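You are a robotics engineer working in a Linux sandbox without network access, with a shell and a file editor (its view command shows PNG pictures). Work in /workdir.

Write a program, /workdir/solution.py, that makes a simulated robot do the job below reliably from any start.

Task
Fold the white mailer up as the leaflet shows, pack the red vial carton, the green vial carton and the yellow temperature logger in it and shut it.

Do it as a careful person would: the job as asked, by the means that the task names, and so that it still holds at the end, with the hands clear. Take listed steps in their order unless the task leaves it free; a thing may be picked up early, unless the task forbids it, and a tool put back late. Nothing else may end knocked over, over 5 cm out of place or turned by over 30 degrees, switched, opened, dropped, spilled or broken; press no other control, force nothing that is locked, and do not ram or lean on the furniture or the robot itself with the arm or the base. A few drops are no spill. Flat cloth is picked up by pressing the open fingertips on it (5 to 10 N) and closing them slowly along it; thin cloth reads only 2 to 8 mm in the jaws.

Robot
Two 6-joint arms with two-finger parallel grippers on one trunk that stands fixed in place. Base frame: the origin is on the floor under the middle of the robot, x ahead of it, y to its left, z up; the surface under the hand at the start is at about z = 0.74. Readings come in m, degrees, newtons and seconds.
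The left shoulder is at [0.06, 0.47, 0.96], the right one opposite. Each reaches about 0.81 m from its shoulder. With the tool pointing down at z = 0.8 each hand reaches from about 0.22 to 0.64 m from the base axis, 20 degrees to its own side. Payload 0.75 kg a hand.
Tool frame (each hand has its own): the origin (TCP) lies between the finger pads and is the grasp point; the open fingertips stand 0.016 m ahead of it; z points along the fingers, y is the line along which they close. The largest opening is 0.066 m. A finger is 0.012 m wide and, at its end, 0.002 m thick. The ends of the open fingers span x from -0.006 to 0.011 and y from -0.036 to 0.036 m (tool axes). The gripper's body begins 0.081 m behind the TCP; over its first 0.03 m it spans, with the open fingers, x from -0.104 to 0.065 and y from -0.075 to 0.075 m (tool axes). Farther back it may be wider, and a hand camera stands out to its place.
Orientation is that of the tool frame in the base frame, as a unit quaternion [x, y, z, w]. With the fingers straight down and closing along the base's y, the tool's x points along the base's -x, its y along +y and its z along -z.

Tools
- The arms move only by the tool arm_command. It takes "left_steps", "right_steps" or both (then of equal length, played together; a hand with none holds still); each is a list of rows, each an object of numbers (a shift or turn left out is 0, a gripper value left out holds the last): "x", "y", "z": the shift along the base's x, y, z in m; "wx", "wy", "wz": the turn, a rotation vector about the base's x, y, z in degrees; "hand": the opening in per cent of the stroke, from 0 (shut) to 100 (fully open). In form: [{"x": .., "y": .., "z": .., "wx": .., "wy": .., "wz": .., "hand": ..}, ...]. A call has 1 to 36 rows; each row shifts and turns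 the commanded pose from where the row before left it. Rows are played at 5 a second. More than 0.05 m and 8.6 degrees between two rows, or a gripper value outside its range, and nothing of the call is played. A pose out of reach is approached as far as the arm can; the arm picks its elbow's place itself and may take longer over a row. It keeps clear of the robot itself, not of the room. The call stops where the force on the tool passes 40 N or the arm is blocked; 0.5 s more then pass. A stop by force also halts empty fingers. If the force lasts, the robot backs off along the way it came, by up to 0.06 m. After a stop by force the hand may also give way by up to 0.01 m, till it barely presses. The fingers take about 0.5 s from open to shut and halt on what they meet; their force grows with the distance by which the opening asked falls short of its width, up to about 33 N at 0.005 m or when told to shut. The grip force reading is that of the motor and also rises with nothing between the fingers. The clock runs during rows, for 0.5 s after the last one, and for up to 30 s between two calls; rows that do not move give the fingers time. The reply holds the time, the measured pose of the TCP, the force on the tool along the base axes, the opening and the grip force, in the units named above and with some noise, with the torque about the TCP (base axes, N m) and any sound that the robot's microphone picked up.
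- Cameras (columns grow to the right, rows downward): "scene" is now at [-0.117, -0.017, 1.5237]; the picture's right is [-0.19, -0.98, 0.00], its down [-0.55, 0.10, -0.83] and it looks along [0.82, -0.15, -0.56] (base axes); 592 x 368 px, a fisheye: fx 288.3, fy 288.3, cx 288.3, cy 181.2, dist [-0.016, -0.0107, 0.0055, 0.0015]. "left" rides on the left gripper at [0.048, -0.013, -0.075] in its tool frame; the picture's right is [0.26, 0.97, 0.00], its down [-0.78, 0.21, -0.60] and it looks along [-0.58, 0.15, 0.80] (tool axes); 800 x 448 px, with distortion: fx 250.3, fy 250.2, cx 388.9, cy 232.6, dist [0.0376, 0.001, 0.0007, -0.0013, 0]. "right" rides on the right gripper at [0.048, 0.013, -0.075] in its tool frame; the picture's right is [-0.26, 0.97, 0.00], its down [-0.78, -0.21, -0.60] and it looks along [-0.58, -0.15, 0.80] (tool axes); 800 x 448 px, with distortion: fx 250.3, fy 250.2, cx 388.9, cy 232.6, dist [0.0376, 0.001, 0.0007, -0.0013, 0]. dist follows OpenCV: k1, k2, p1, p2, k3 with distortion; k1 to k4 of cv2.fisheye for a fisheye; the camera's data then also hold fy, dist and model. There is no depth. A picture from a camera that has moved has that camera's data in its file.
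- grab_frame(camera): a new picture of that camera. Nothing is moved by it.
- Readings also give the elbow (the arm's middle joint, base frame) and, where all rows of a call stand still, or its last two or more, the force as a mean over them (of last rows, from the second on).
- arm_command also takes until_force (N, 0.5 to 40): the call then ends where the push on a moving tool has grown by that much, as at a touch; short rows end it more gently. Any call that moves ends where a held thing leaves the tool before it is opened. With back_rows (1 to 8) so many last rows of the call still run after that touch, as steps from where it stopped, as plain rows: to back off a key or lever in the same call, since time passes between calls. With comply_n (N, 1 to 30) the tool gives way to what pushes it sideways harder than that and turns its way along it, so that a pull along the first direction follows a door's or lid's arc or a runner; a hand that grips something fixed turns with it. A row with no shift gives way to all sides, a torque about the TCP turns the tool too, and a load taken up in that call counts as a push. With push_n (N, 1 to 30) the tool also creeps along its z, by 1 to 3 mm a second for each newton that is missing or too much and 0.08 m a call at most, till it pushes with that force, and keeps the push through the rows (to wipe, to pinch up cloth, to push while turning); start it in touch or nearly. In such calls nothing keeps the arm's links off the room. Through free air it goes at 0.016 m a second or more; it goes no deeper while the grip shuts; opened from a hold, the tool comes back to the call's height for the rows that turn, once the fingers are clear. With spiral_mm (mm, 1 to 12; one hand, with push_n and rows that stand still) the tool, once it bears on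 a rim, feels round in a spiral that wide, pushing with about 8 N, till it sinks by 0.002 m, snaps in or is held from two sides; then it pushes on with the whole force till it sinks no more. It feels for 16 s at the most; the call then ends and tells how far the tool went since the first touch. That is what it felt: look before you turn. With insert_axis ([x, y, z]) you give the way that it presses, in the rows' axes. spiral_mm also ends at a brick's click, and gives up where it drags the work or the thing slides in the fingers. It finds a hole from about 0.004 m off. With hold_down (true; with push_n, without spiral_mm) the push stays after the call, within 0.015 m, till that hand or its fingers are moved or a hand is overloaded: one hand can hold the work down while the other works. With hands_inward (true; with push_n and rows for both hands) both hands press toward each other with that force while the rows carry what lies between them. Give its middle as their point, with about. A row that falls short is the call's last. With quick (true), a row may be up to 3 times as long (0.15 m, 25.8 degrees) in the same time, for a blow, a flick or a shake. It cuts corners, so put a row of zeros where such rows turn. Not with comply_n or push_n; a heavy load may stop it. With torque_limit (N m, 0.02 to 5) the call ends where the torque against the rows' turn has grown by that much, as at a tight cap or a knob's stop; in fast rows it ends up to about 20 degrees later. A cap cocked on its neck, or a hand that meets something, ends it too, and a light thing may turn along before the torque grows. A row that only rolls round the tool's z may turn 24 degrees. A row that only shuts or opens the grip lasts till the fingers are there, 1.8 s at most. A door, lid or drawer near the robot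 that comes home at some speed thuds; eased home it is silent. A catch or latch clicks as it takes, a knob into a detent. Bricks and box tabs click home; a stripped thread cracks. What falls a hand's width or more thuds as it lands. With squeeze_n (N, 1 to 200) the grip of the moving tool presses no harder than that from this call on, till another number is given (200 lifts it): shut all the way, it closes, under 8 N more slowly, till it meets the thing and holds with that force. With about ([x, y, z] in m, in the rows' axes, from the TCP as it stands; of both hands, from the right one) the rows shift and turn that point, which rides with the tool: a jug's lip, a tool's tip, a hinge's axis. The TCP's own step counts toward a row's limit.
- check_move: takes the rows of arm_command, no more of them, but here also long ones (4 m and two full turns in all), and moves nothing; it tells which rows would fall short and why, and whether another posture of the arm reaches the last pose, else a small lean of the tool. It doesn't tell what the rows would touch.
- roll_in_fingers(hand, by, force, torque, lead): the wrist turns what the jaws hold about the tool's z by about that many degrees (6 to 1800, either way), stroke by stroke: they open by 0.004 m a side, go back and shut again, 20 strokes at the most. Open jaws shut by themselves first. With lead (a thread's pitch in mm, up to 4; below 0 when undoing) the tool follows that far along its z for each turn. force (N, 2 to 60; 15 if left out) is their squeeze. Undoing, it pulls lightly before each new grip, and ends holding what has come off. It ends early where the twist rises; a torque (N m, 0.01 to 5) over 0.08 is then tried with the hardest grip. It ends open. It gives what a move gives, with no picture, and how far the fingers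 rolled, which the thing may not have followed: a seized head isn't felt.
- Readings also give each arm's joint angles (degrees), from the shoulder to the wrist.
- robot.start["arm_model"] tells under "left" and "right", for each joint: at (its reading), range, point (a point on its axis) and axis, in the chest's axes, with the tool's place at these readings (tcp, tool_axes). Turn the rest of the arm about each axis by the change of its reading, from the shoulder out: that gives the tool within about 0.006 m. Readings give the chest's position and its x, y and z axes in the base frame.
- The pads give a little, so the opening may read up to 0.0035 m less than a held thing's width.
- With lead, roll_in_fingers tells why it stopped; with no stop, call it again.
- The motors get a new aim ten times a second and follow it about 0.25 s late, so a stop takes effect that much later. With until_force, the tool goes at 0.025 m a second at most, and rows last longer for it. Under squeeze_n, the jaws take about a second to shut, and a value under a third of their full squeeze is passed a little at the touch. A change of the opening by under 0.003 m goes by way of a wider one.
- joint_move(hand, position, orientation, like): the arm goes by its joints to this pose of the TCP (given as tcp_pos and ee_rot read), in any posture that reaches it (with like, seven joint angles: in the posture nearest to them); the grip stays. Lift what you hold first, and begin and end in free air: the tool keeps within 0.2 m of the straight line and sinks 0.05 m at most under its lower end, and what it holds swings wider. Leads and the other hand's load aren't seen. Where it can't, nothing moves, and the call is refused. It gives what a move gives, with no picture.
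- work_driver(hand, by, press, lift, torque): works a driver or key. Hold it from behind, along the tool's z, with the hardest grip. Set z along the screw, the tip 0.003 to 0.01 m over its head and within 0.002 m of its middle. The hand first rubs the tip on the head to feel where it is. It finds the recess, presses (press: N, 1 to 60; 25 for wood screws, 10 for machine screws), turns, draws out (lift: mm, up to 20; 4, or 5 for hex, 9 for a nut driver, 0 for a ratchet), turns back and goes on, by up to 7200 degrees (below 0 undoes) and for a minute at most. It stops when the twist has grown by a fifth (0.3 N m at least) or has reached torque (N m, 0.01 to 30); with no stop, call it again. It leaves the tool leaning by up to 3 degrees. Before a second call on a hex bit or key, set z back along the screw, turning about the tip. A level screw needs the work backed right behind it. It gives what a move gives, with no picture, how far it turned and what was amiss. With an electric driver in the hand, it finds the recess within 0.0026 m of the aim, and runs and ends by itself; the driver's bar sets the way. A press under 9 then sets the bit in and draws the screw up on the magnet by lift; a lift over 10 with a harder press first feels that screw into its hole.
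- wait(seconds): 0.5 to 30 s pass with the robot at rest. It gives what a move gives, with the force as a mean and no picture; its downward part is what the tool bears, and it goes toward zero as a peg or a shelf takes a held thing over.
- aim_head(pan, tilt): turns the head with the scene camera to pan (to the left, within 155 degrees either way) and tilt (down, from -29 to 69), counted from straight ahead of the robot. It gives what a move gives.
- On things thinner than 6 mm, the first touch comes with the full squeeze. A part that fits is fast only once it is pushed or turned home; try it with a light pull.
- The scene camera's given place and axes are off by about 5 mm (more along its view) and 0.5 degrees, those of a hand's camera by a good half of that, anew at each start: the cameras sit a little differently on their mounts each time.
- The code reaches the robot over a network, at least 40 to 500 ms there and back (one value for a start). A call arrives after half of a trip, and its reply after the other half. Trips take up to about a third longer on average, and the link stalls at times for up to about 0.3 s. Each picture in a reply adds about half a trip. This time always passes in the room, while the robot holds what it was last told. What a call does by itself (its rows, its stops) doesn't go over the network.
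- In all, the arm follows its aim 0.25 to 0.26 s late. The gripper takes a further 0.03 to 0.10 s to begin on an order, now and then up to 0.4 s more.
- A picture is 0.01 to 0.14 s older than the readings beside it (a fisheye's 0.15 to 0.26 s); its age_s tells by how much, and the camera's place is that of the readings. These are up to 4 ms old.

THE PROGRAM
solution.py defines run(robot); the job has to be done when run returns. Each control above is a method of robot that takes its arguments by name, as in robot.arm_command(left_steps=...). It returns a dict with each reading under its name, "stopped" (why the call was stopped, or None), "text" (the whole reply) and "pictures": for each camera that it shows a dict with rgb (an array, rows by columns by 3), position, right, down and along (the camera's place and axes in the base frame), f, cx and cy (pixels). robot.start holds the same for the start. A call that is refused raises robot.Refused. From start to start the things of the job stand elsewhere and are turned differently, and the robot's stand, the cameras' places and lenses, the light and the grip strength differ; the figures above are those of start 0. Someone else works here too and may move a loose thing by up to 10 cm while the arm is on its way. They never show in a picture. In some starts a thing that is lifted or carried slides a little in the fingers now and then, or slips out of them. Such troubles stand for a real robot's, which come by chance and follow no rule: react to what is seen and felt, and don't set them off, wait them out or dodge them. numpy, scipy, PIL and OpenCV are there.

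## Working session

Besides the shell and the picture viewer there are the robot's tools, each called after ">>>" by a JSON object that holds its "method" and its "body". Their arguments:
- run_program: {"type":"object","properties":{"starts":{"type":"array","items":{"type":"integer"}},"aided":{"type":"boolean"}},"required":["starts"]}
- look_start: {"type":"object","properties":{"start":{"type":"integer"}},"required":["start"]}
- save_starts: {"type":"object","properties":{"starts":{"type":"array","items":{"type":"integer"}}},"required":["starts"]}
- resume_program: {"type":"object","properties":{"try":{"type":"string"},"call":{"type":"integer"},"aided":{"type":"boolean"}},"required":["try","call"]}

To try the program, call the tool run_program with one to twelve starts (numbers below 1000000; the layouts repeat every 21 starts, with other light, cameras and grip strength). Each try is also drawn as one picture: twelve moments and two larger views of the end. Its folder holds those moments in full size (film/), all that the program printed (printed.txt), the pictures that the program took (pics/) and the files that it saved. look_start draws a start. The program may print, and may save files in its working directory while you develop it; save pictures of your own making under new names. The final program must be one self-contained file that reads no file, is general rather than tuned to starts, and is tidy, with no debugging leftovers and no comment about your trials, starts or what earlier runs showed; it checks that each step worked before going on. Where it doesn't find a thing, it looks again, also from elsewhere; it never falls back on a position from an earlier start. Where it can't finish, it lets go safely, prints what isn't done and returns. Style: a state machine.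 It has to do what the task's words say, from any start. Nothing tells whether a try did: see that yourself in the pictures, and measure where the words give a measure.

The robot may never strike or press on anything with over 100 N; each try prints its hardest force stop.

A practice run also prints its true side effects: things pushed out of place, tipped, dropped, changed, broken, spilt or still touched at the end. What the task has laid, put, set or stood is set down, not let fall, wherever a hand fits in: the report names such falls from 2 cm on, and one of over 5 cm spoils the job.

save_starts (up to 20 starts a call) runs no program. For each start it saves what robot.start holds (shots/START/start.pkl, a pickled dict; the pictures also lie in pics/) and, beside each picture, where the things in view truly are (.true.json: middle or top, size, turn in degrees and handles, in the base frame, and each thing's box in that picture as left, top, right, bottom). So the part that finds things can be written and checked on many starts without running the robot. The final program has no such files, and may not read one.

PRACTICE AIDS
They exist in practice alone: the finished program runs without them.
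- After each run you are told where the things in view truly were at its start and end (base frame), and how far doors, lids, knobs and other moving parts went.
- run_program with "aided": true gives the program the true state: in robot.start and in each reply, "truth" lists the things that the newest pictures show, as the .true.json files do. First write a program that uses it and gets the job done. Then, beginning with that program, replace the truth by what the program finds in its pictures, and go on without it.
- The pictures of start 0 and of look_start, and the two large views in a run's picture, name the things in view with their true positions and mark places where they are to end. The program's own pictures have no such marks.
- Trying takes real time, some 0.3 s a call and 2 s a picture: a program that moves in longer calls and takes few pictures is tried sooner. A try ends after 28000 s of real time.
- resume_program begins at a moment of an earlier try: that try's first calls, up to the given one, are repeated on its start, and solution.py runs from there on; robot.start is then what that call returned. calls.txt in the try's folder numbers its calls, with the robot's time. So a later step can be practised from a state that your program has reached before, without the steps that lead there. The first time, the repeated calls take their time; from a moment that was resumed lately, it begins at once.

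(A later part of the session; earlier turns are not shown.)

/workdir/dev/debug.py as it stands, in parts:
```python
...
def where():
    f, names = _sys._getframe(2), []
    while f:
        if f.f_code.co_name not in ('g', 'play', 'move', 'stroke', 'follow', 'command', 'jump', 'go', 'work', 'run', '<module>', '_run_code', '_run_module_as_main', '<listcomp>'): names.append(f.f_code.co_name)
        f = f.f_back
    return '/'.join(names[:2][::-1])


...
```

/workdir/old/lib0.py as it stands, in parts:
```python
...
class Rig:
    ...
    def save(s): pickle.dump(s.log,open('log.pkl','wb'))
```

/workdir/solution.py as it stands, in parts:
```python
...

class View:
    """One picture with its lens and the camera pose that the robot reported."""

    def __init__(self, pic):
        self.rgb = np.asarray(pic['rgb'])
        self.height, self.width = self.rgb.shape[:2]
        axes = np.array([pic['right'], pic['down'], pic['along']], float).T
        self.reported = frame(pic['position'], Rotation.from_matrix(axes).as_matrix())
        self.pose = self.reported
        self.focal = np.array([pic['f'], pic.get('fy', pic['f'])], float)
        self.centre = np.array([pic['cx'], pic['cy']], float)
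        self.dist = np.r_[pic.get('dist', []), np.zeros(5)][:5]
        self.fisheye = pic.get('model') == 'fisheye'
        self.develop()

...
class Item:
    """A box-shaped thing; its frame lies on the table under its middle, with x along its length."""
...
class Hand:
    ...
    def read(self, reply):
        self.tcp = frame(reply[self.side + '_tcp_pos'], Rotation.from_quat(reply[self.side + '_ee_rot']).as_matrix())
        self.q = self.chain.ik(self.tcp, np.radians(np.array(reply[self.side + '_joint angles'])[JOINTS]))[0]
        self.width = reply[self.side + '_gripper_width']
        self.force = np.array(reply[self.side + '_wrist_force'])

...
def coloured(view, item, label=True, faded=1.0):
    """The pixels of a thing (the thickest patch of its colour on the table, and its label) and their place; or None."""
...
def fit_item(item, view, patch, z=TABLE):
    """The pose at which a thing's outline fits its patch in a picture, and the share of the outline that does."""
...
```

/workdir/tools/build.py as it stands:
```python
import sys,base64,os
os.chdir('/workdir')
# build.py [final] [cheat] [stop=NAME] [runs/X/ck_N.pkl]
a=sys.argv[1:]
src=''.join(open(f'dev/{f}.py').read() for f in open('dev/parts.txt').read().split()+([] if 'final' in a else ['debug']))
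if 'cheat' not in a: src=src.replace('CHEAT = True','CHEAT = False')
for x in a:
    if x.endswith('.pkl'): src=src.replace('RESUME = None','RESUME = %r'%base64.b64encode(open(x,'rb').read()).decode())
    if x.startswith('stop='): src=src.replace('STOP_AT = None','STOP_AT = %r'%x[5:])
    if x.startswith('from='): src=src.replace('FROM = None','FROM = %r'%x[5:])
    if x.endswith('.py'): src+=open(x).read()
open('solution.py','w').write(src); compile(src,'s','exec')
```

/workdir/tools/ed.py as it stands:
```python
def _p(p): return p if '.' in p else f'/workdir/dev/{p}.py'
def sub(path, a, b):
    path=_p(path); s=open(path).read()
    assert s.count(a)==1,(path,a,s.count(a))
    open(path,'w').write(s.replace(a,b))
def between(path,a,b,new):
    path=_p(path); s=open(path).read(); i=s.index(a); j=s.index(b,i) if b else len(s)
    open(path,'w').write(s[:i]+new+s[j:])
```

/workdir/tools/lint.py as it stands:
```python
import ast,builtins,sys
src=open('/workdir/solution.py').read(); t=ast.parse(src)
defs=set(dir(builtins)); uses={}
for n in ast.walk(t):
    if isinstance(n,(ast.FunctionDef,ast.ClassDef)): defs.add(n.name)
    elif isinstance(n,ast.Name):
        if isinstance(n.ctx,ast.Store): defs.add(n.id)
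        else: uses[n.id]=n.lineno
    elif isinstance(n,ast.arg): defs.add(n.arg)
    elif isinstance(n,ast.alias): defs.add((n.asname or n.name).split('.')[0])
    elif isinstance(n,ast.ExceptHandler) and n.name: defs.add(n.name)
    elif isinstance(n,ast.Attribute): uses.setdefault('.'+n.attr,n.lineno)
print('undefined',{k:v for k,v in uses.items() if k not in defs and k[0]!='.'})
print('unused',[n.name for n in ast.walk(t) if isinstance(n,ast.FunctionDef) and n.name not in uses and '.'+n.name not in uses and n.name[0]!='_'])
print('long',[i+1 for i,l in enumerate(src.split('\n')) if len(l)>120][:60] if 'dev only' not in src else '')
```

```bash
cd /workdir && sed -n 100,135p dev/track.py && sed -n 245,375p dev/track.py && python3 - <<'E'
import numpy as np, glob
from PIL import Image
for f in sorted(glob.glob('runs/136_start198/pics/*scene.png')):
    a=np.array(Image.open(f).convert('RGB')).astype(float)
    c=a[::4,::4]; m=np.median(c/(c.mean(2,keepdims=True)+1),(0,1))
    print(f,m.round(2),(a>=254).mean((0,1)).round(2))
E
```

```text
        P, T, Z, across, ray = (vectors[keep] for vectors in (P, T, Z, across, ray))
        far, panel, crease, length = (values[keep] for values in (far, panel, crease, length))
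        rim = P + Z * np.sign((Z * across).sum(1))[:, None] * CARD / 2
        face = P - Z * np.sign((Z * ray).sum(1))[:, None] * CARD / 2
        beyond = rim + across * (0.001 + 2 * far / view.focal[0])[:, None]
        foot = eye + ray * ((TABLE - eye[2]) / np.minimum(ray[:, 2], -1e-3))[:, None]
        over_table = (foot[:, 0] < self.board - 0.01) & (np.abs(foot[:, 1]) < 0.9)
        free = np.isinf(depths(poses, eye, beyond).min(0)) & over_table
        bent = np.r_[np.abs([angles[name] for name in CREASES]), 180][crease] > 30
        use = free | bent
        self.points, self.free, self.panel = np.where(free[:, None], rim, face)[use], free[use], panel[use]
        camera = view.pose[:3, :3]
        self.px, self.normal = view.normals(apply(inv(view.pose), self.points), T[use] @ camera, across[use] @ camera)
        weight = (length * np.minimum(1, 0.005 * view.focal[0] / far / 2.5))[use]
        cell = np.unique((self.px // 3) @ (1, 1000), return_inverse=True)[1]       # edges that coincide count once
        self.weight = weight / np.maximum(1, np.bincount(cell, weight)[cell] / 1.2)

    def contrast(self, px, normal, free, span):
        """How much like the expected edges the picture is at these pixels; about 1 for a clear edge."""
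        inner, outer, view = px - span * normal, px + span * normal, self.view
        step = lambda image, which: view.sample(image, inner[..., which, :]) - view.sample(image, outer[..., which, :])
        out = np.zeros(px.shape[:-1])
        out[..., free], out[..., ~free] = step(view.card, free) / 0.5, np.abs(step(view.light, ~free)) / 0.25
        return out

    def score(self, motions=None, span=1.5, every=1):
        """The evidence for the edges as laid, or for each of several motions of them."""
        points, normal, free, weight = (a[::every] for a in (self.points, self.normal, self.free, self.weight))
        if motions is None:
            px = self.px[::every]
        else:
            M = inv(self.view.pose) @ motions
            px = self.view.pixels(points @ M[:, :3, :3].transpose(0, 2, 1) + M[:, None, :3, 3])
        found = np.clip(self.contrast(px, normal, free, span * self.blur), -0.5, 1) * self.view.inside(px)
        return (found - 0.35) @ (weight * np.where(free, 1, 0.6))

    """The creases that no locked side wall holds."""
    held = [f'{side} {name}' for side in rig.locked for name in ('front ear', 'back ear', 'top', 'inner')]
    return [name for name in CREASES if name not in held + ['front', 'back'] * bool(held)]


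# ---------------------------------------------------------------- finding the other things

def find_board(view, box):
    """How far ahead the leaflet's board stands on the table; the flat blank lies at box."""
    x, y = np.arange(0.4, 0.95, 0.003), np.arange(-0.3, 0.21, 0.02)
    points = np.stack(np.meshgrid(x, y, TABLE), -1)[:, :, 0]
    light = view.sample(view.light, view.project(points))
    blank = cKDTree(apply(box, np.vstack(list(GRIDS.values())))).query(points)[0] < 0.02
    white = light > np.median(light[(points[..., 0] < 0.58) & ~blank]) + 0.3
    feet = [x[i] for row, covered in zip(white, blank) for i in np.flatnonzero(row[1:] & ~row[:-1])
            if not covered[i] and not covered[i:].any() and row[i + 1:i + 8].mean() > 0.6 and row[i:i + 60].mean() > 0.5
            and not row[max(0, i - 12):i].any() and x[i] < 0.75]
    return np.percentile(feet, 20) if len(feet) > 3 else 0.6


def coloured(view, item, label=True, faded=1.0):
    """The pixels of a thing (the thickest patch of its colour on the table, and its label) and their place; or None."""
    coarse = view.rgb[::4, ::4]
    rgb = view.rgb / np.median(coarse / (coarse.mean(2, keepdims=True) + 1), (0, 1))
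    hue, saturation, value = cv2.split(cv2.cvtColor(np.float32(rgb), cv2.COLOR_RGB2HSV))
    vivid = (saturation > faded * item.vivid) & (saturation * value > 18)
    mask = vivid & (np.abs((hue - item.hue + 180) % 360 - 180) < item.spread)
    px = np.argwhere(mask)[:, ::-1]
    if len(px) < 12:
        return None
    places = view.on_plane(px, TABLE + 0.02)
    pixel = np.linalg.norm(places - view.pose[:3, 3], axis=1) / view.focal[0]
    depth = (cv2.distanceTransform(np.uint8(mask), cv2.DIST_L2, 3)[mask] - 0.6) * pixel
    depth *= ((places[:, :2] > (0.08, -0.65)) & (places[:, :2] < (0.75, 0.52))).all(1)
    k = np.argmax(depth)
    if depth[k] < 0.003:
        return None
    near = np.zeros_like(mask)
    near[mask] = np.linalg.norm(places - places[k], axis=1) < 0.085
    reach = int(0.07 / pixel[k])
    around = view.light[max(0, px[k, 1] - reach):px[k, 1] + reach, max(0, px[k, 0] - reach):px[k, 0] + reach]
    white = (view.light > np.percentile(around, 60) + 0.3) & label & (view.fisheye or faded < 0.5)
    for pixels in (near | white, near):
        labels = cv2.connectedComponents(cv2.dilate(np.uint8(pixels), np.ones((3, 3))))[1]
        found = np.argwhere(pixels & (labels == labels[px[k, 1], px[k, 0]]))[:, ::-1].astype(float)
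        places = view.on_plane(found, TABLE + 0.02)
        if np.linalg.norm(places - places.mean(0), axis=1).max() < 0.07:
            break
    return found, places.mean(0)


def behind_base(view, points):
    """Which of these points on the table the robot's own base hides from a camera."""
    eye = view.pose[:3, 3]
    x_at = lambda z: eye[0] + (points[..., 0] - eye[0]) * max(0, eye[2] - z) / (eye[2] - points[..., 2])
    return np.minimum(x_at(TABLE + 0.022), x_at(DECK[1, 2])) < DECK[1, 0]


def fit_item(item, view, patch, z=TABLE):
    """The pose at which a thing's outline fits its patch in a picture, and the share of the outline that does."""
    angles = np.radians(np.arange(0, 360, 15))
    ways = np.array([np.cos(angles), np.sin(angles)])
    corners = lattice((-0.5, 0.5), (-0.5, 0.5), (0, 1)) * item.size
    px, middle = patch
    best, pixel = np.r_[middle[:2], 0], np.linalg.norm(middle - view.pose[:3, 3]) / view.focal[0]
    for far, swing in ((0.036, 1.6), (0.008, 0.25), (0.002, 0.06)):
        steps = np.linspace(-1, 1, 15)
        guesses = best + lattice(far * steps, far * steps, swing * steps)
        flat = guesses[:, :1] + 1j * guesses[:, 1:2] + np.exp(1j * guesses[:, 2:]) * (corners[:, :2] @ (1, 1j))
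        points = np.stack([flat.real, flat.imag, 0 * flat.real + z + corners[:, 2]], -1)
        beyond = (view.project(points) @ ways - (px @ ways).max(0) - 0.2) * pixel / (0.001 + pixel / 2 + far / 10)
        hidden = behind_base(view, points)[..., None]
        shown = np.where(hidden, np.minimum(beyond, beyond / 2), beyond).max(1)
        cost = np.hypot(1, shown) * np.where(shown > 0, 1, 2) - (shown <= 0)      # a finger may hide a part
        k = np.argmin(cost.sum(1))
        best = guesses[k]
    fits = (shown[k] > -2.5) & ((beyond[k] < 2.5) | hidden[k]).all(0)
    return on_table(*best[:2], np.degrees(best[2]), z), fits.mean()


def notice(rig, item, view):
    """Whether a picture shows a thing; its pose is taken from there unless it lies about where it was."""
    patch = coloured(view, item)
    if patch and (item.pose is None or np.hypot(*(patch[1] - item.pose[:3, 3])[:2]) > 0.04):
        item.pose = fit_item(item, view, patch)[0]
    return bool(patch)


def sight_item(rig, item, hand, head_will_do=False):
    """Takes a thing's pose from the hand that is over it, or else from the head. Tells whether it is sure."""
    fits = []
    for camera in (hand, None):
        view = rig.look(camera)
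        for faded in (1, 0.55, 0.4) if camera else (1,):      # glare washes the colour out
            patch = coloured(view, item, faded=faded)
            if patch and not any(share > 0.75 for _, share in fits):
                fits.append(fit_item(item, view, patch, TABLE + CARD * in_mailer(rig, patch[1])))
        if any(share > 0.75 for _, share in fits):
            break
    if not fits:
        item.pose = None
        raise Trouble(f'the {item.name} is gone')
    place, share = max(fits, key=lambda fit: fit[1])
    at_rest = gap(place, item.pose)[0] < 0.008
    item.pose = place if place[:3, 0] @ item.pose[:3, 0] > 0 else place @ turn(UP, 180)
    return at_rest and share > 0.75 and (camera is hand or head_will_do)


def in_mailer(rig, point):
    return bool((np.abs(apply(inv(rig.box), point)[:2]) < (0.06, 0.093)).all())


def place_across(rig, item, view):
    """How far to the left of the mailer's middle a thing lies in it (mm), seen from the head; or None."""
    patch = coloured(view, item, label=False)
    if patch:
        points = apply(inv(rig.box), view.on_plane(patch[0], TABLE + CARD + item.size[2]))
        low, high = np.percentile(points[:, 1], (3, 97))
        if in_mailer(rig, patch[1]) and high - low < item.size[1] + 0.012:
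            return 500 * (low + high)
    return None
runs/136_start198/pics/000_scene.png [1.7  0.78 0.48] [0.25 0.   0.  ]
runs/136_start198/pics/006_scene.png [1.66 0.8  0.51] [0.41 0.   0.  ]
runs/136_start198/pics/030_scene.png [1.65 0.8  0.52] [0.44 0.   0.  ]
runs/136_start198/pics/048_scene.png [1.66 0.8  0.52] [0.42 0.   0.  ]
runs/136_start198/pics/054_scene.png [1.66 0.8  0.52] [0.42 0.   0.  ]
runs/136_start198/pics/060_scene.png [1.66 0.8  0.52] [0.42 0.   0.  ]
runs/136_start198/pics/066_scene.png [1.66 0.8  0.52] [0.42 0.   0.  ]
```

View /workdir/runs/136_start198/pics/048_scene.png

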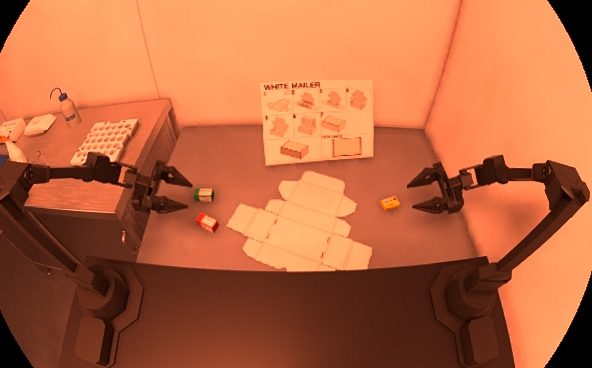

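```bash
cd /workdir && cp -r dev dev_final_c && python3 - <<'E'
exec(open('/workdir/tools/ed.py').read())
sub('view','''class View:
    """One picture''','''def tint(rgb):
    """The gains of red, green and blue in a picture of mostly grey things."""
    coarse = rgb[::4, ::4]
    return np.median(coarse / (coarse.mean(2, keepdims=True) + 1), (0, 1))


def without_cast(rgb):
    """Takes a strong colour cast out of a picture; a clipped colour is made up from its neighbours in the spectrum."""
    gains = tint(rgb)
    if gains.max() < 1.6 * gains.min():
        return rgb
    even = rgb / gains
    neighbours = (even[..., [1, 0, 1]] + even[..., [1, 2, 1]]) / 2
    return np.uint8(np.minimum(np.where(rgb > 245, np.maximum(even, neighbours), even), 255))


class View:
    """One picture''')
sub('view',"self.rgb = np.asarray(pic['rgb'])","self.rgb = without_cast(np.asarray(pic['rgb']))")
sub('track','''    coarse = view.rgb[::4, ::4]
    rgb = view.rgb / np.median(coarse / (coarse.mean(2, keepdims=True) + 1), (0, 1))
''','''    rgb = view.rgb / tint(view.rgb)
''')
E
python3 tools/build.py final && python3 tools/lint.py; cp solution.py old/cand_d.py; cp old/final_c.py solution.py
grep -n "Item(" old/cand_d.py
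cat > t/cast.py <<'E'
import sys, json, glob, importlib.util, numpy as np, cv2
from PIL import Image
spec=importlib.util.spec_from_file_location('s',sys.argv[1]); S=importlib.util.module_from_spec(spec); spec.loader.exec_module(S)
def load(f):
    d=json.load(open(f[:-4]+'.json')); d['rgb']=np.array(Image.open(f).convert('RGB')); return S.View(d)
rows=[]
for f in ['runs/136_start198/pics/048_scene.png', sorted(glob.glob('runs/136_start199/pics/*scene.png'))[2]]:
    v=load(f)
    c=v.card; m=np.median(c[130:260,160:440]); g=np.uint8(np.clip((c-m)*80+128,0,255))
    rows.append(np.hstack([v.rgb,np.dstack([g]*3)]))
Image.fromarray(np.vstack(rows)).save('v/b.png')
E
python3 t/cast.py old/cand_d.py
```

```text
undefined {}
unused []
long []
641:        self.items = [Item('red vial carton', (64, 32, 32), -40, 0, 15, 0.36),
642:                      Item('green vial carton', (64, 32, 32), 40, 135, 30, 0.25),
643:                      Item('yellow temperature logger', (60, 36, 18), 0, 54, 20, 0.55)]
```

View /workdir/v/b.png

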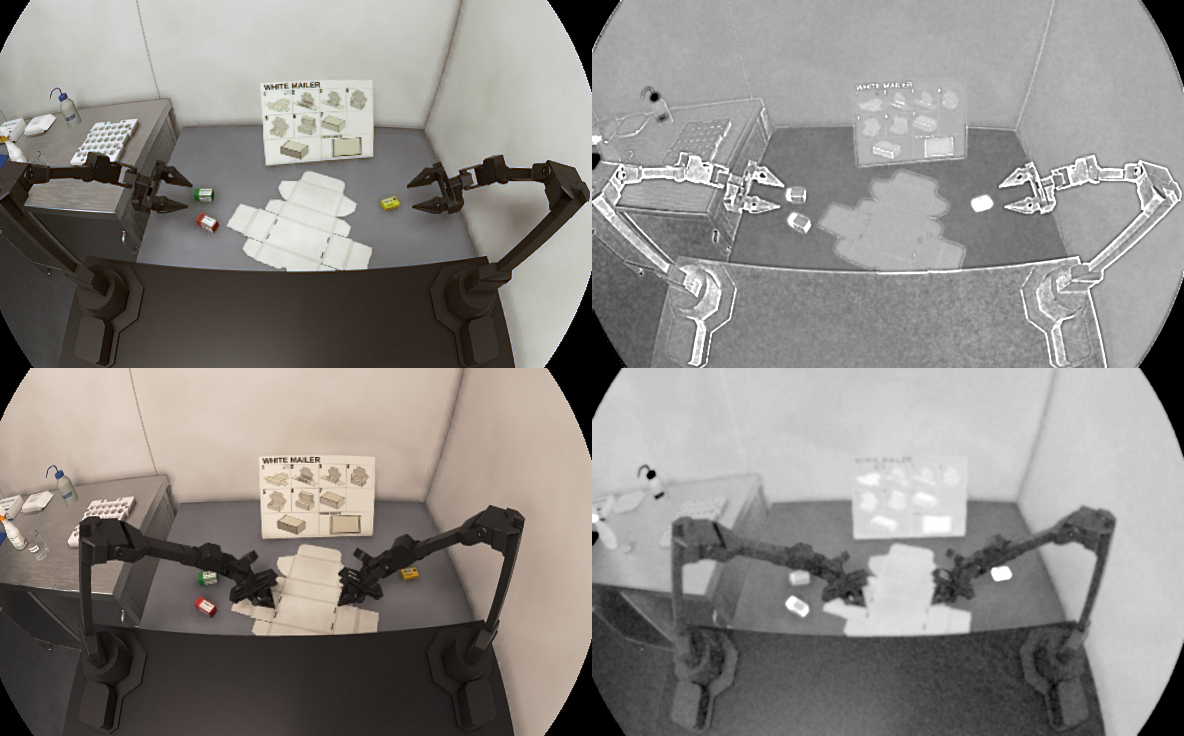

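```bash
cd /workdir && cat > t/cast2.py <<'E'
import sys, json, glob, importlib.util, numpy as np, cv2
from PIL import Image
from scipy.ndimage import gaussian_filter
spec=importlib.util.spec_from_file_location('s','old/cand_d.py'); S=importlib.util.module_from_spec(spec); spec.loader.exec_module(S)
def make(own, both, extra):
    def without_cast(rgb):
        gains = S.tint(rgb)
        if gains.max() < 1.6 * gains.min():
            return rgb
        luma = (rgb @ (0.299, 0.587, 0.114))[..., None]
        soft = gaussian_filter(luma, (own, own, 0))
        even = gaussian_filter(soft + rgb - luma,(both,both,0)) * (luma + 1) / (gaussian_filter(soft,(both,both,0)) + 1) / gains
        neighbours = (even[..., [1, 0, 1]] + even[..., [1, 2, 1]]) / 2
        if extra: neighbours[...,0]=even[...,1]*np.clip(even[...,1]/(even[...,2]+1),1,1.15)
        return np.uint8(np.clip(np.where(rgb > 245, np.maximum(even, neighbours), even), 0, 255))
    return without_cast
def load(f):
    d=json.load(open(f[:-4]+'.json')); d['rgb']=np.array(Image.open(f).convert('RGB')); return S.View(d)
rows=[]
for a in [(1,0.01,0),(1.5,0.01,0),(1,1,0),(1.3,0.7,1)]:
    S.without_cast=make(*a)
    v=load('runs/136_start198/pics/048_scene.png')
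    c=v.card; m=np.median(c[130:260,160:440]); g=np.uint8(np.clip((c-m)*80+128,0,255))
    print(a, np.round(c[215,255:285]-m,2))
    rows.append(cv2.resize(np.hstack([v.rgb[140:280,140:440],np.dstack([g]*3)[140:280,140:440]]),None,fx=2,fy=2,interpolation=cv2.INTER_NEAREST))
Image.fromarray(np.vstack(rows)).save('v/b.png')
a=np.array(Image.open('runs/136_start198/pics/048_scene.png').convert('RGB')); print(a[190,262:292].T)
E
python3 t/cast2.py
```

```text
(1, 0.01, 0) [0.65 0.64 0.64 0.65 0.67 0.69 0.67 0.64 0.62 0.63 0.65 0.64 0.64 0.67
 0.68 0.67 0.69 0.71 0.71 0.69 0.65 0.46 0.25 0.43 0.6  0.62 0.64 0.65
 0.65 0.67]
(1.5, 0.01, 0) [0.65 0.64 0.64 0.66 0.69 0.71 0.68 0.64 0.63 0.64 0.65 0.64 0.65 0.68
 0.69 0.69 0.72 0.74 0.74 0.72 0.66 0.42 0.18 0.38 0.58 0.63 0.64 0.65
 0.66 0.69]
(1, 1, 0) [0.68 0.66 0.66 0.67 0.68 0.68 0.68 0.66 0.65 0.65 0.65 0.65 0.66 0.67
 0.67 0.68 0.71 0.73 0.73 0.72 0.66 0.42 0.18 0.39 0.6  0.64 0.65 0.65
 0.66 0.67]
(1.3, 0.7, 1) [0.75 0.71 0.71 0.73 0.75 0.76 0.74 0.7  0.68 0.68 0.69 0.69 0.71 0.74
 0.76 0.76 0.78 0.82 0.83 0.82 0.75 0.49 0.22 0.44 0.65 0.7  0.7  0.71
 0.72 0.75]
[[219 219 219 219 219 219 219 218 219 218 220 218 217 214 212 209 226 253
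  255 255 255 254 255 255 255 255 254 255 255 255]
 [106 106 105 105 105 105 105 104 104 104 106 104 104 102 101  97 116 151
  173 180 180 179 180 181 182 184 181 182 181 178]
 [ 70  70  69  69  69  69  69  68  69  68  70  68  68  66  65  59  71  98
  112 115 113 112 114 115 115 116 113 114 114 112]]
```

View /workdir/v/b.png

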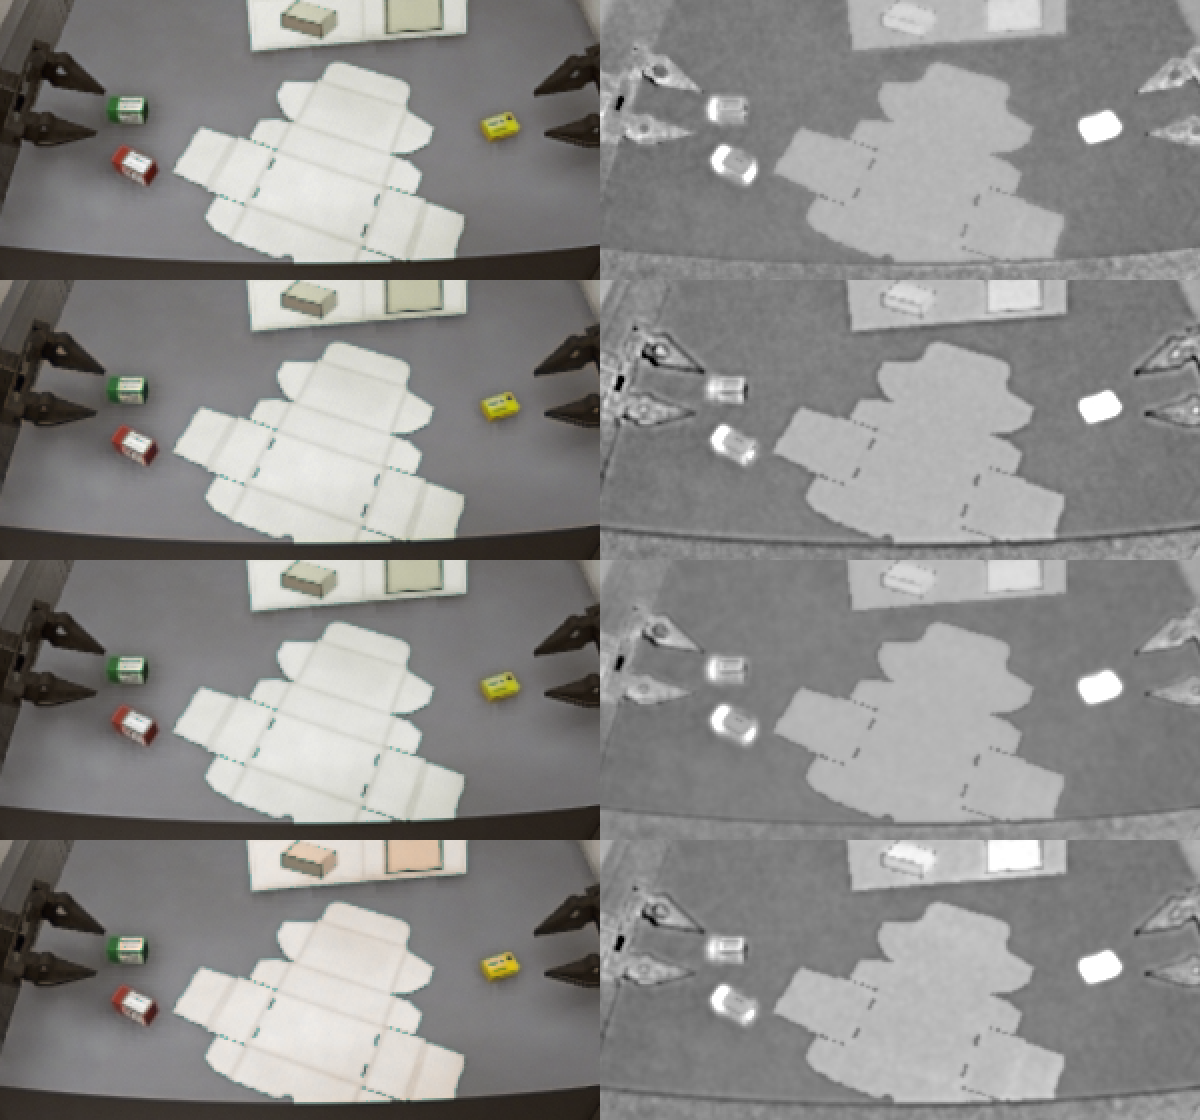

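```bash
cd /workdir && python3 - <<'E'
exec(open('/workdir/tools/ed.py').read())
sub('view','''    even = rgb / gains
    neighbours = (even[..., [1, 0, 1]] + even[..., [1, 2, 1]]) / 2
    return np.uint8(np.minimum(np.where(rgb > 245, np.maximum(even, neighbours), even), 255))
''','''    luma = (rgb @ (0.299, 0.587, 0.114))[..., None]
    soft = gaussian_filter(luma, (1.1, 1.1, 0))      # a camera's colour is less sharp than its lightness
    even = (rgb - luma + soft) * (luma + 1) / (soft + 1) / gains
    neighbours = (even[..., [1, 0, 1]] + even[..., [1, 2, 1]]) / 2
    return np.uint8(np.clip(np.where(rgb > 235, np.maximum(even, neighbours), even), 0, 255))
''')
E
python3 tools/build.py final && python3 tools/lint.py; cp solution.py old/cand_d.py; diff old/final_c.py old/cand_d.py
cat > t/cast3.py <<'E'
import sys, json, glob, importlib.util, numpy as np, cv2
from PIL import Image
from multiprocessing import Pool
spec=importlib.util.spec_from_file_location('s','old/cand_d.py'); S=importlib.util.module_from_spec(spec); spec.loader.exec_module(S)
def load(f):
    d=json.load(open(f[:-4]+'.json')); d['rgb']=np.array(Image.open(f).convert('RGB')); return S.View(d)
items=[S.Item('red', (64, 32, 32), -40, 0, 15, 0.36),S.Item('green', (64, 32, 32), 40, 135, 30, 0.25),S.Item('yellow', (60, 36, 18), 0, 54, 20, 0.55)]
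for n in ('048','066'):
  v=load(f'runs/136_start198/pics/{n}_scene.png')
  for it in items:
    p=S.coloured(v,it)
    if p:
        T,q=S.fit_item(it,v,p); print(it.name,(T[:2,3]*1e3).round(),round(np.degrees(np.arctan2(T[1,0],T[0,0]))%180),round(q,2))
    else: print(it.name,None)
def ratio(f):
    g=S.tint(np.array(Image.open(f).convert('RGB'))); return g.max()/g.min()
fs=[f for f in sorted(glob.glob('runs/13[56]_start*/pics/*.png')) if 'start198' not in f][::3]
with Pool(8) as p: r=np.array(p.map(ratio,fs,32))
print(len(fs),np.percentile(r,[50,99,100]).round(2),[(fs[i],round(r[i],2)) for i in np.argsort(-r)[:3]])
E
timeout 100 python3 t/cast3.py
```

```text
undefined {}
unused []
long []
135a136,153
> def tint(rgb):
>     """The gains of red, green and blue in a picture of mostly grey things."""
>     coarse = rgb[::4, ::4]
>     return np.median(coarse / (coarse.mean(2, keepdims=True) + 1), (0, 1))
> 
> 
> def without_cast(rgb):
>     """Takes a strong colour cast out of a picture; a clipped colour is made up from its neighbours in the spectrum."""
>     gains = tint(rgb)
>     if gains.max() < 1.6 * gains.min():
>         return rgb
>     luma = (rgb @ (0.299, 0.587, 0.114))[..., None]
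>     soft = gaussian_filter(luma, (1.1, 1.1, 0))      # a camera's colour is less sharp than its lightness
>     even = (rgb - luma + soft) * (luma + 1) / (soft + 1) / gains
>     neighbours = (even[..., [1, 0, 1]] + even[..., [1, 2, 1]]) / 2
>     return np.uint8(np.clip(np.where(rgb > 235, np.maximum(even, neighbours), even), 0, 255))
> 
> 
140c158
<         self.rgb = np.asarray(pic['rgb'])
---
>         self.rgb = without_cast(np.asarray(pic['rgb']))
1166,1167c1184
<     coarse = view.rgb[::4, ::4]
<     rgb = view.rgb / np.median(coarse / (coarse.mean(2, keepdims=True) + 1), (0, 1))
---
>     rgb = view.rgb / tint(view.rgb)
red [370. 260.] 62 1.0
green [487. 296.] 90 0.88
yellow [ 449. -349.] 115 0.96
red [370. 259.] 63 1.0
green [485. 296.] 87 0.88
yellow [ 449. -349.] 115 0.92
1286 [1.08 1.23 1.26] [('runs/135_start184/pics/030_right.png', np.float64(1.26)), ('runs/136_start163/pics/635_right.png', np.float64(1.25)), ('runs/136_start199/pics/611_right.png', np.float64(1.25))]
```

>>> {"method": "run_program", "body": {"starts": [198,204,205,206,207,208,209,210,211,212,213,214], "aided": false}}

```text
start 198: the program ran to its end; ended at 1253 s after 859 calls; force stops 0; side effects: none; picture: runs/137_start198/film.png
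truly, at the start (base frame, m): white mailer middle [0.328, -0.036, 0.741], turned -112.0 degrees; red vial carton middle [0.37, 0.25, 0.756], turned -116.0 degrees; white mailer inside top [0.332, -0.037, 0.743], turned -112.0 degrees; green vial carton middle [0.484, 0.282, 0.756], turned -93.0 degrees; yellow temperature logger middle [0.452, -0.354, 0.749], turned -72.0 degrees; white mailer right outer wall middle [0.281, -0.151, 0.741], turned to -0.0 degrees (shut 90.0, open 0.0); white mailer right back ear middle [0.363, -0.173, 0.741], turned to 0.0 degrees (shut 90.0, open 0.0); white mailer right wall top middle [0.267, -0.184, 0.741], turned to 0.0 degrees (shut 90.0, open 0.0); white mailer right inner wall middle [0.254, -0.215, 0.741], turned to 0.0 degrees (shut 90.0, open 0.0); white mailer right front ear middle [0.207, -0.109, 0.741], turned to -0.0 degrees (shut 90.0, open 0.0); white mailer left front ear middle [0.294, 0.101, 0.741], turned to -0.0 degrees (shut 90.0, open 0.0); white mailer back wall middle [0.408, -0.069, 0.741], turned to -0.0 degrees (shut 90.0, open 0.0); white mailer right lid wing middle [0.445, -0.198, 0.741], turned to 0.0 degrees (shut 90.0, open 0.0); white mailer left outer wall middle [0.376, 0.08, 0.741], turned to -0.0 degrees (shut 90.0, open 0.0); white mailer front wall middle [0.25, -0.003, 0.741], turned to 0.0 degrees (shut 90.0, open 0.0); white mailer left wall top middle [0.389, 0.112, 0.741], turned to 0.0 degrees (shut 90.0, open 0.0)
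truly, at the end (base frame, m): white mailer left wall top middle [0.368, 0.08, 0.804], turned to 93.8 degrees (shut 90.0, open 0.0); white mailer left outer wall middle [0.368, 0.083, 0.773], turned to 89.6 degrees (shut 90.0, open 0.0); white mailer right wall top middle [0.356, -0.1, 0.804], turned to 91.4 degrees (shut 90.0, open 0.0); white mailer left lid wing middle [0.371, 0.071, 0.779], turned to 90.7 degrees (shut 90.0, open 0.0); white mailer left inner wall middle [0.368, 0.076, 0.773], turned to 85.6 degrees (shut 90.0, open 0.0); white mailer right outer wall middle [0.356, -0.104, 0.773], turned to 89.6 degrees (shut 90.0, open 0.0); white mailer right inner wall middle [0.356, -0.097, 0.773], turned to 87.9 degrees (shut 90.0, open 0.0); white mailer right lid wing middle [0.36, -0.092, 0.779], turned to 90.5 degrees (shut 90.0, open 0.0); white mailer lid middle [0.364, -0.01, 0.802], turned to 92.9 degrees (shut 90.0, open 0.0); white mailer front wall middle [0.308, -0.007, 0.773], turned to 90.0 degrees (shut 90.0, open 0.0); white mailer back wall middle [0.416, -0.014, 0.773], turned to 89.6 degrees (shut 90.0, open 0.0)
truly, parts that move: white mailer right outer wall turns from 90 (shut) to 0 (open) degrees: -0 at the start, -2.7 to 90.3 on the way, 89.6 at the end; white mailer right back ear turns from 90 (shut) to 0 (open) degrees: 0 at the start, -75.8 to 172 on the way, 89.5 at the end; white mailer right wall top turns from 90 (shut) to 0 (open) degrees: 0 at the start, -0.3 to 98.3 on the way, 91.4 at the end; white mailer right inner wall turns from 90 (shut) to 0 (open) degrees: 0 at the start, 0 to 109.1 on the way, 87.9 at the end; white mailer right front ear turns from 90 (shut) to 0 (open) degrees: -0 at the start, -77.3 to 172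 on the way, 89.5 at the end; white mailer left front ear turns from 90 (shut) to 0 (open) degrees: -0 at the start, -77.3 to 172 on the way, 89.5 at the end; white mailer back wall turns from 90 (shut) to 0 (open) degrees: -0 at the start, -0 to 162.2 on the way, 89.6 at the end; white mailer right lid wing turns from 90 (shut) to 0 (open) degrees: 0 at the start, -1.7 to 172 on the way, 90.5 at the end

start 204: the program ran to its end; ended at 1195 s after 842 calls; force stops 0; side effects: none; picture: runs/137_start204/film.png
truly, at the start (base frame, m): white mailer middle [0.288, 0.046, 0.741], turned -80.0 degrees; red vial carton middle [0.399, 0.263, 0.756], turned -54.0 degrees; white mailer inside top [0.292, 0.047, 0.743], turned -80.0 degrees; green vial carton middle [0.567, 0.224, 0.756], turned -52.0 degrees; yellow temperature logger middle [0.337, -0.411, 0.749], turned -123.0 degrees; white mailer left back ear middle [0.351, 0.172, 0.741], turned to 0.0 degrees (shut 90.0, open 0.0); white mailer left lid wing middle [0.437, 0.179, 0.741], turned to 0.0 degrees (shut 90.0, open 0.0); white mailer left outer wall middle [0.266, 0.169, 0.741], turned to -0.0 degrees (shut 90.0, open 0.0); white mailer left wall top middle [0.26, 0.203, 0.741], turned to 0.0 degrees (shut 90.0, open 0.0); white mailer left inner wall middle [0.254, 0.237, 0.741], turned to 0.0 degrees (shut 90.0, open 0.0); white mailer back wall middle [0.372, 0.061, 0.741], turned to -0.0 degrees (shut 90.0, open 0.0); white mailer right wall top middle [0.315, -0.112, 0.741], turned to 0.0 degrees (shut 90.0, open 0.0); white mailer right outer wall middle [0.309, -0.077, 0.741], turned to -0.0 degrees (shut 90.0, open 0.0); white mailer lid middle [0.455, 0.075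, 0.741], turned to -0.0 degrees (shut 90.0, open 0.0); white mailer right inner wall middle [0.321, -0.145, 0.741], turned to 0.0 degrees (shut 90.0, open 0.0); white mailer right back ear middle [0.39, -0.052, 0.741], turned to 0.0 degrees (shut 90.0, open 0.0)
truly, at the end (base frame, m): white mailer left wall top middle [0.362, 0.082, 0.804], turned to 93.0 degrees (shut 90.0, open 0.0); white mailer left outer wall middle [0.362, 0.085, 0.773], turned to 89.6 degrees (shut 90.0, open 0.0); white mailer left lid wing middle [0.366, 0.074, 0.779], turned to 90.2 degrees (shut 90.0, open 0.0); white mailer right wall top middle [0.36, -0.099, 0.805], turned to 81.3 degrees (shut 90.0, open 0.0); white mailer left inner wall middle [0.362, 0.078, 0.773], turned to 86.4 degrees (shut 90.0, open 0.0); white mailer right outer wall middle [0.36, -0.102, 0.773], turned to 89.6 degrees (shut 90.0, open 0.0); white mailer right inner wall middle [0.36, -0.095, 0.775], turned to 98.0 degrees (shut 90.0, open 0.0); white mailer lid middle [0.364, -0.008, 0.802], turned to 93.9 degrees (shut 90.0, open 0.0); white mailer front wall middle [0.306, -0.008, 0.773], turned to 89.7 degrees (shut 90.0, open 0.0); white mailer back wall middle [0.415, -0.009, 0.773], turned to 88.6 degrees (shut 90.0, open 0.0); leaflet middle [0.752, -0.127, 0.873], turned -93.0 degrees
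truly, parts that move: white mailer left back ear turns from 90 (shut) to 0 (open) degrees: 0 at the start, -75.2 to 172 on the way, 89.5 at the end; white mailer left lid wing turns from 90 (shut) to 0 (open) degrees: 0 at the start, -11.2 to 172 on the way, 90.2 at the end; white mailer left outer wall turns from 90 (shut) to 0 (open) degrees: -0 at the start, -0.1 to 90.4 on the way, 89.6 at the end; white mailer left wall top turns from 90 (shut) to 0 (open) degrees: 0 at the start, -0.1 to 98 on the way, 93 at the end; white mailer left inner wall turns from 90 (shut) to 0 (open) degrees: 0 at the start, -0.1 to 109.5 on the way, 86.4 at the end; white mailer back wall turns from 90 (shut) to 0 (open) degrees: -0 at the start, -0 to 161.9 on the way, 88.6 at the end; white mailer right wall top turns from 90 (shut) to 0 (open) degrees: 0 at the start, -0.3 to 98.1 on the way, 81.3 at the end; white mailer right outer wall turns from 90 (shut) to 0 (open) degrees: -0 at the start, -4.1 to 90.4 on the way, 89.6 at the end

start 205: the program ran to its end; ended at 1099 s after 877 calls; force stops 0; side effects: none; picture: runs/137_start205/film.png
truly, at the start (base frame, m): white mailer middle [0.321, -0.103, 0.741], turned -108.0 degrees; red vial carton middle [0.245, 0.258, 0.756], turned -95.0 degrees; white mailer inside top [0.325, -0.104, 0.743], turned -108.0 degrees; green vial carton middle [0.493, 0.272, 0.756], turned -64.0 degrees; yellow temperature logger middle [0.253, -0.377, 0.749], turned -103.0 degrees; white mailer left inner wall middle [0.38, 0.082, 0.741], turned to 0.0 degrees (shut 90.0, open 0.0); white mailer left wall top middle [0.37, 0.05, 0.741], turned to 0.0 degrees (shut 90.0, open 0.0); white mailer left outer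 wall middle [0.359, 0.016, 0.741], turned to -0.0 degrees (shut 90.0, open 0.0); white mailer left front ear middle [0.276, 0.031, 0.741], turned to -0.0 degrees (shut 90.0, open 0.0); white mailer right back ear middle [0.367, -0.237, 0.741], turned to 0.0 degrees (shut 90.0, open 0.0); white mailer left back ear middle [0.436, -0.02, 0.741], turned to 0.0 degrees (shut 90.0, open 0.0); white mailer right outer wall middle [0.283, -0.222, 0.741], turned to -0.0 degrees (shut 90.0, open 0.0); white mailer right wall top middle [0.273, -0.255, 0.741], turned to 0.0 degrees (shut 90.0, open 0.0); white mailer back wall middle [0.403, -0.129, 0.741], turned to -0.0 degrees (shut 90.0, open 0.0); white mailer right lid wing middle [0.451, -0.255, 0.741], turned to 0.0 degrees (shut 90.0, open 0.0); white mailer right inner wall middle [0.262, -0.288, 0.741], turned to 0.0 degrees (shut 90.0, open 0.0)
truly, at the end (base frame, m): white mailer left wall top middle [0.369, 0.079, 0.804], turned to 93.6 degrees (shut 90.0, open 0.0); white mailer left outer wall middle [0.37, 0.082, 0.773], turned to 89.6 degrees (shut 90.0, open 0.0); white mailer right wall top middle [0.359, -0.102, 0.805], turned to 80.9 degrees (shut 90.0, open 0.0); white mailer left lid wing middle [0.37, 0.071, 0.779], turned to 89.1 degrees (shut 90.0, open 0.0); white mailer left inner wall middle [0.369, 0.075, 0.773], turned to 85.7 degrees (shut 90.0, open 0.0); white mailer right outer wall middle [0.359, -0.105, 0.773], turned to 89.6 degrees (shut 90.0, open 0.0); white mailer right inner wall middle [0.359, -0.098, 0.775], turned to 98.4 degrees (shut 90.0, open 0.0); white mailer lid middle [0.365, -0.012, 0.802], turned to 91.3 degrees (shut 90.0, open 0.0); white mailer front wall middle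 [0.31, -0.008, 0.773], turned to 89.1 degrees (shut 90.0, open 0.0); white mailer back wall middle [0.418, -0.015, 0.773], turned to 91.2 degrees (shut 90.0, open 0.0); leaflet middle [0.733, -0.141, 0.873], turned -93.0 degrees
truly, parts that move: white mailer left inner wall turns from 90 (shut) to 0 (open) degrees: 0 at the start, -0.1 to 109.5 on the way, 85.7 at the end; white mailer left wall top turns from 90 (shut) to 0 (open) degrees: 0 at the start, -0.1 to 97.8 on the way, 93.6 at the end; white mailer left outer wall turns from 90 (shut) to 0 (open) degrees: -0 at the start, -0.1 to 90.4 on the way, 89.6 at the end; white mailer left front ear turns from 90 (shut) to 0 (open) degrees: -0 at the start, -76.4 to 172 on the way, 89.5 at the end; white mailer right back ear turns from 90 (shut) to 0 (open) degrees: 0 at the start, -74.4 to 172 on the way, 89.5 at the end; white mailer left back ear turns from 90 (shut) to 0 (open) degrees: 0 at the start, -74.4 to 172 on the way, 89.5 at the end; white mailer right outer wall turns from 90 (shut) to 0 (open) degrees: -0 at the start, -3.2 to 90.4 on the way, 89.6 at the end; white mailer right wall top turns from 90 (shut) to 0 (open) degrees: 0 at the start, -0.2 to 98.3 on the way, 80.9 at the end
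back wall: the green vial carton is not held properly

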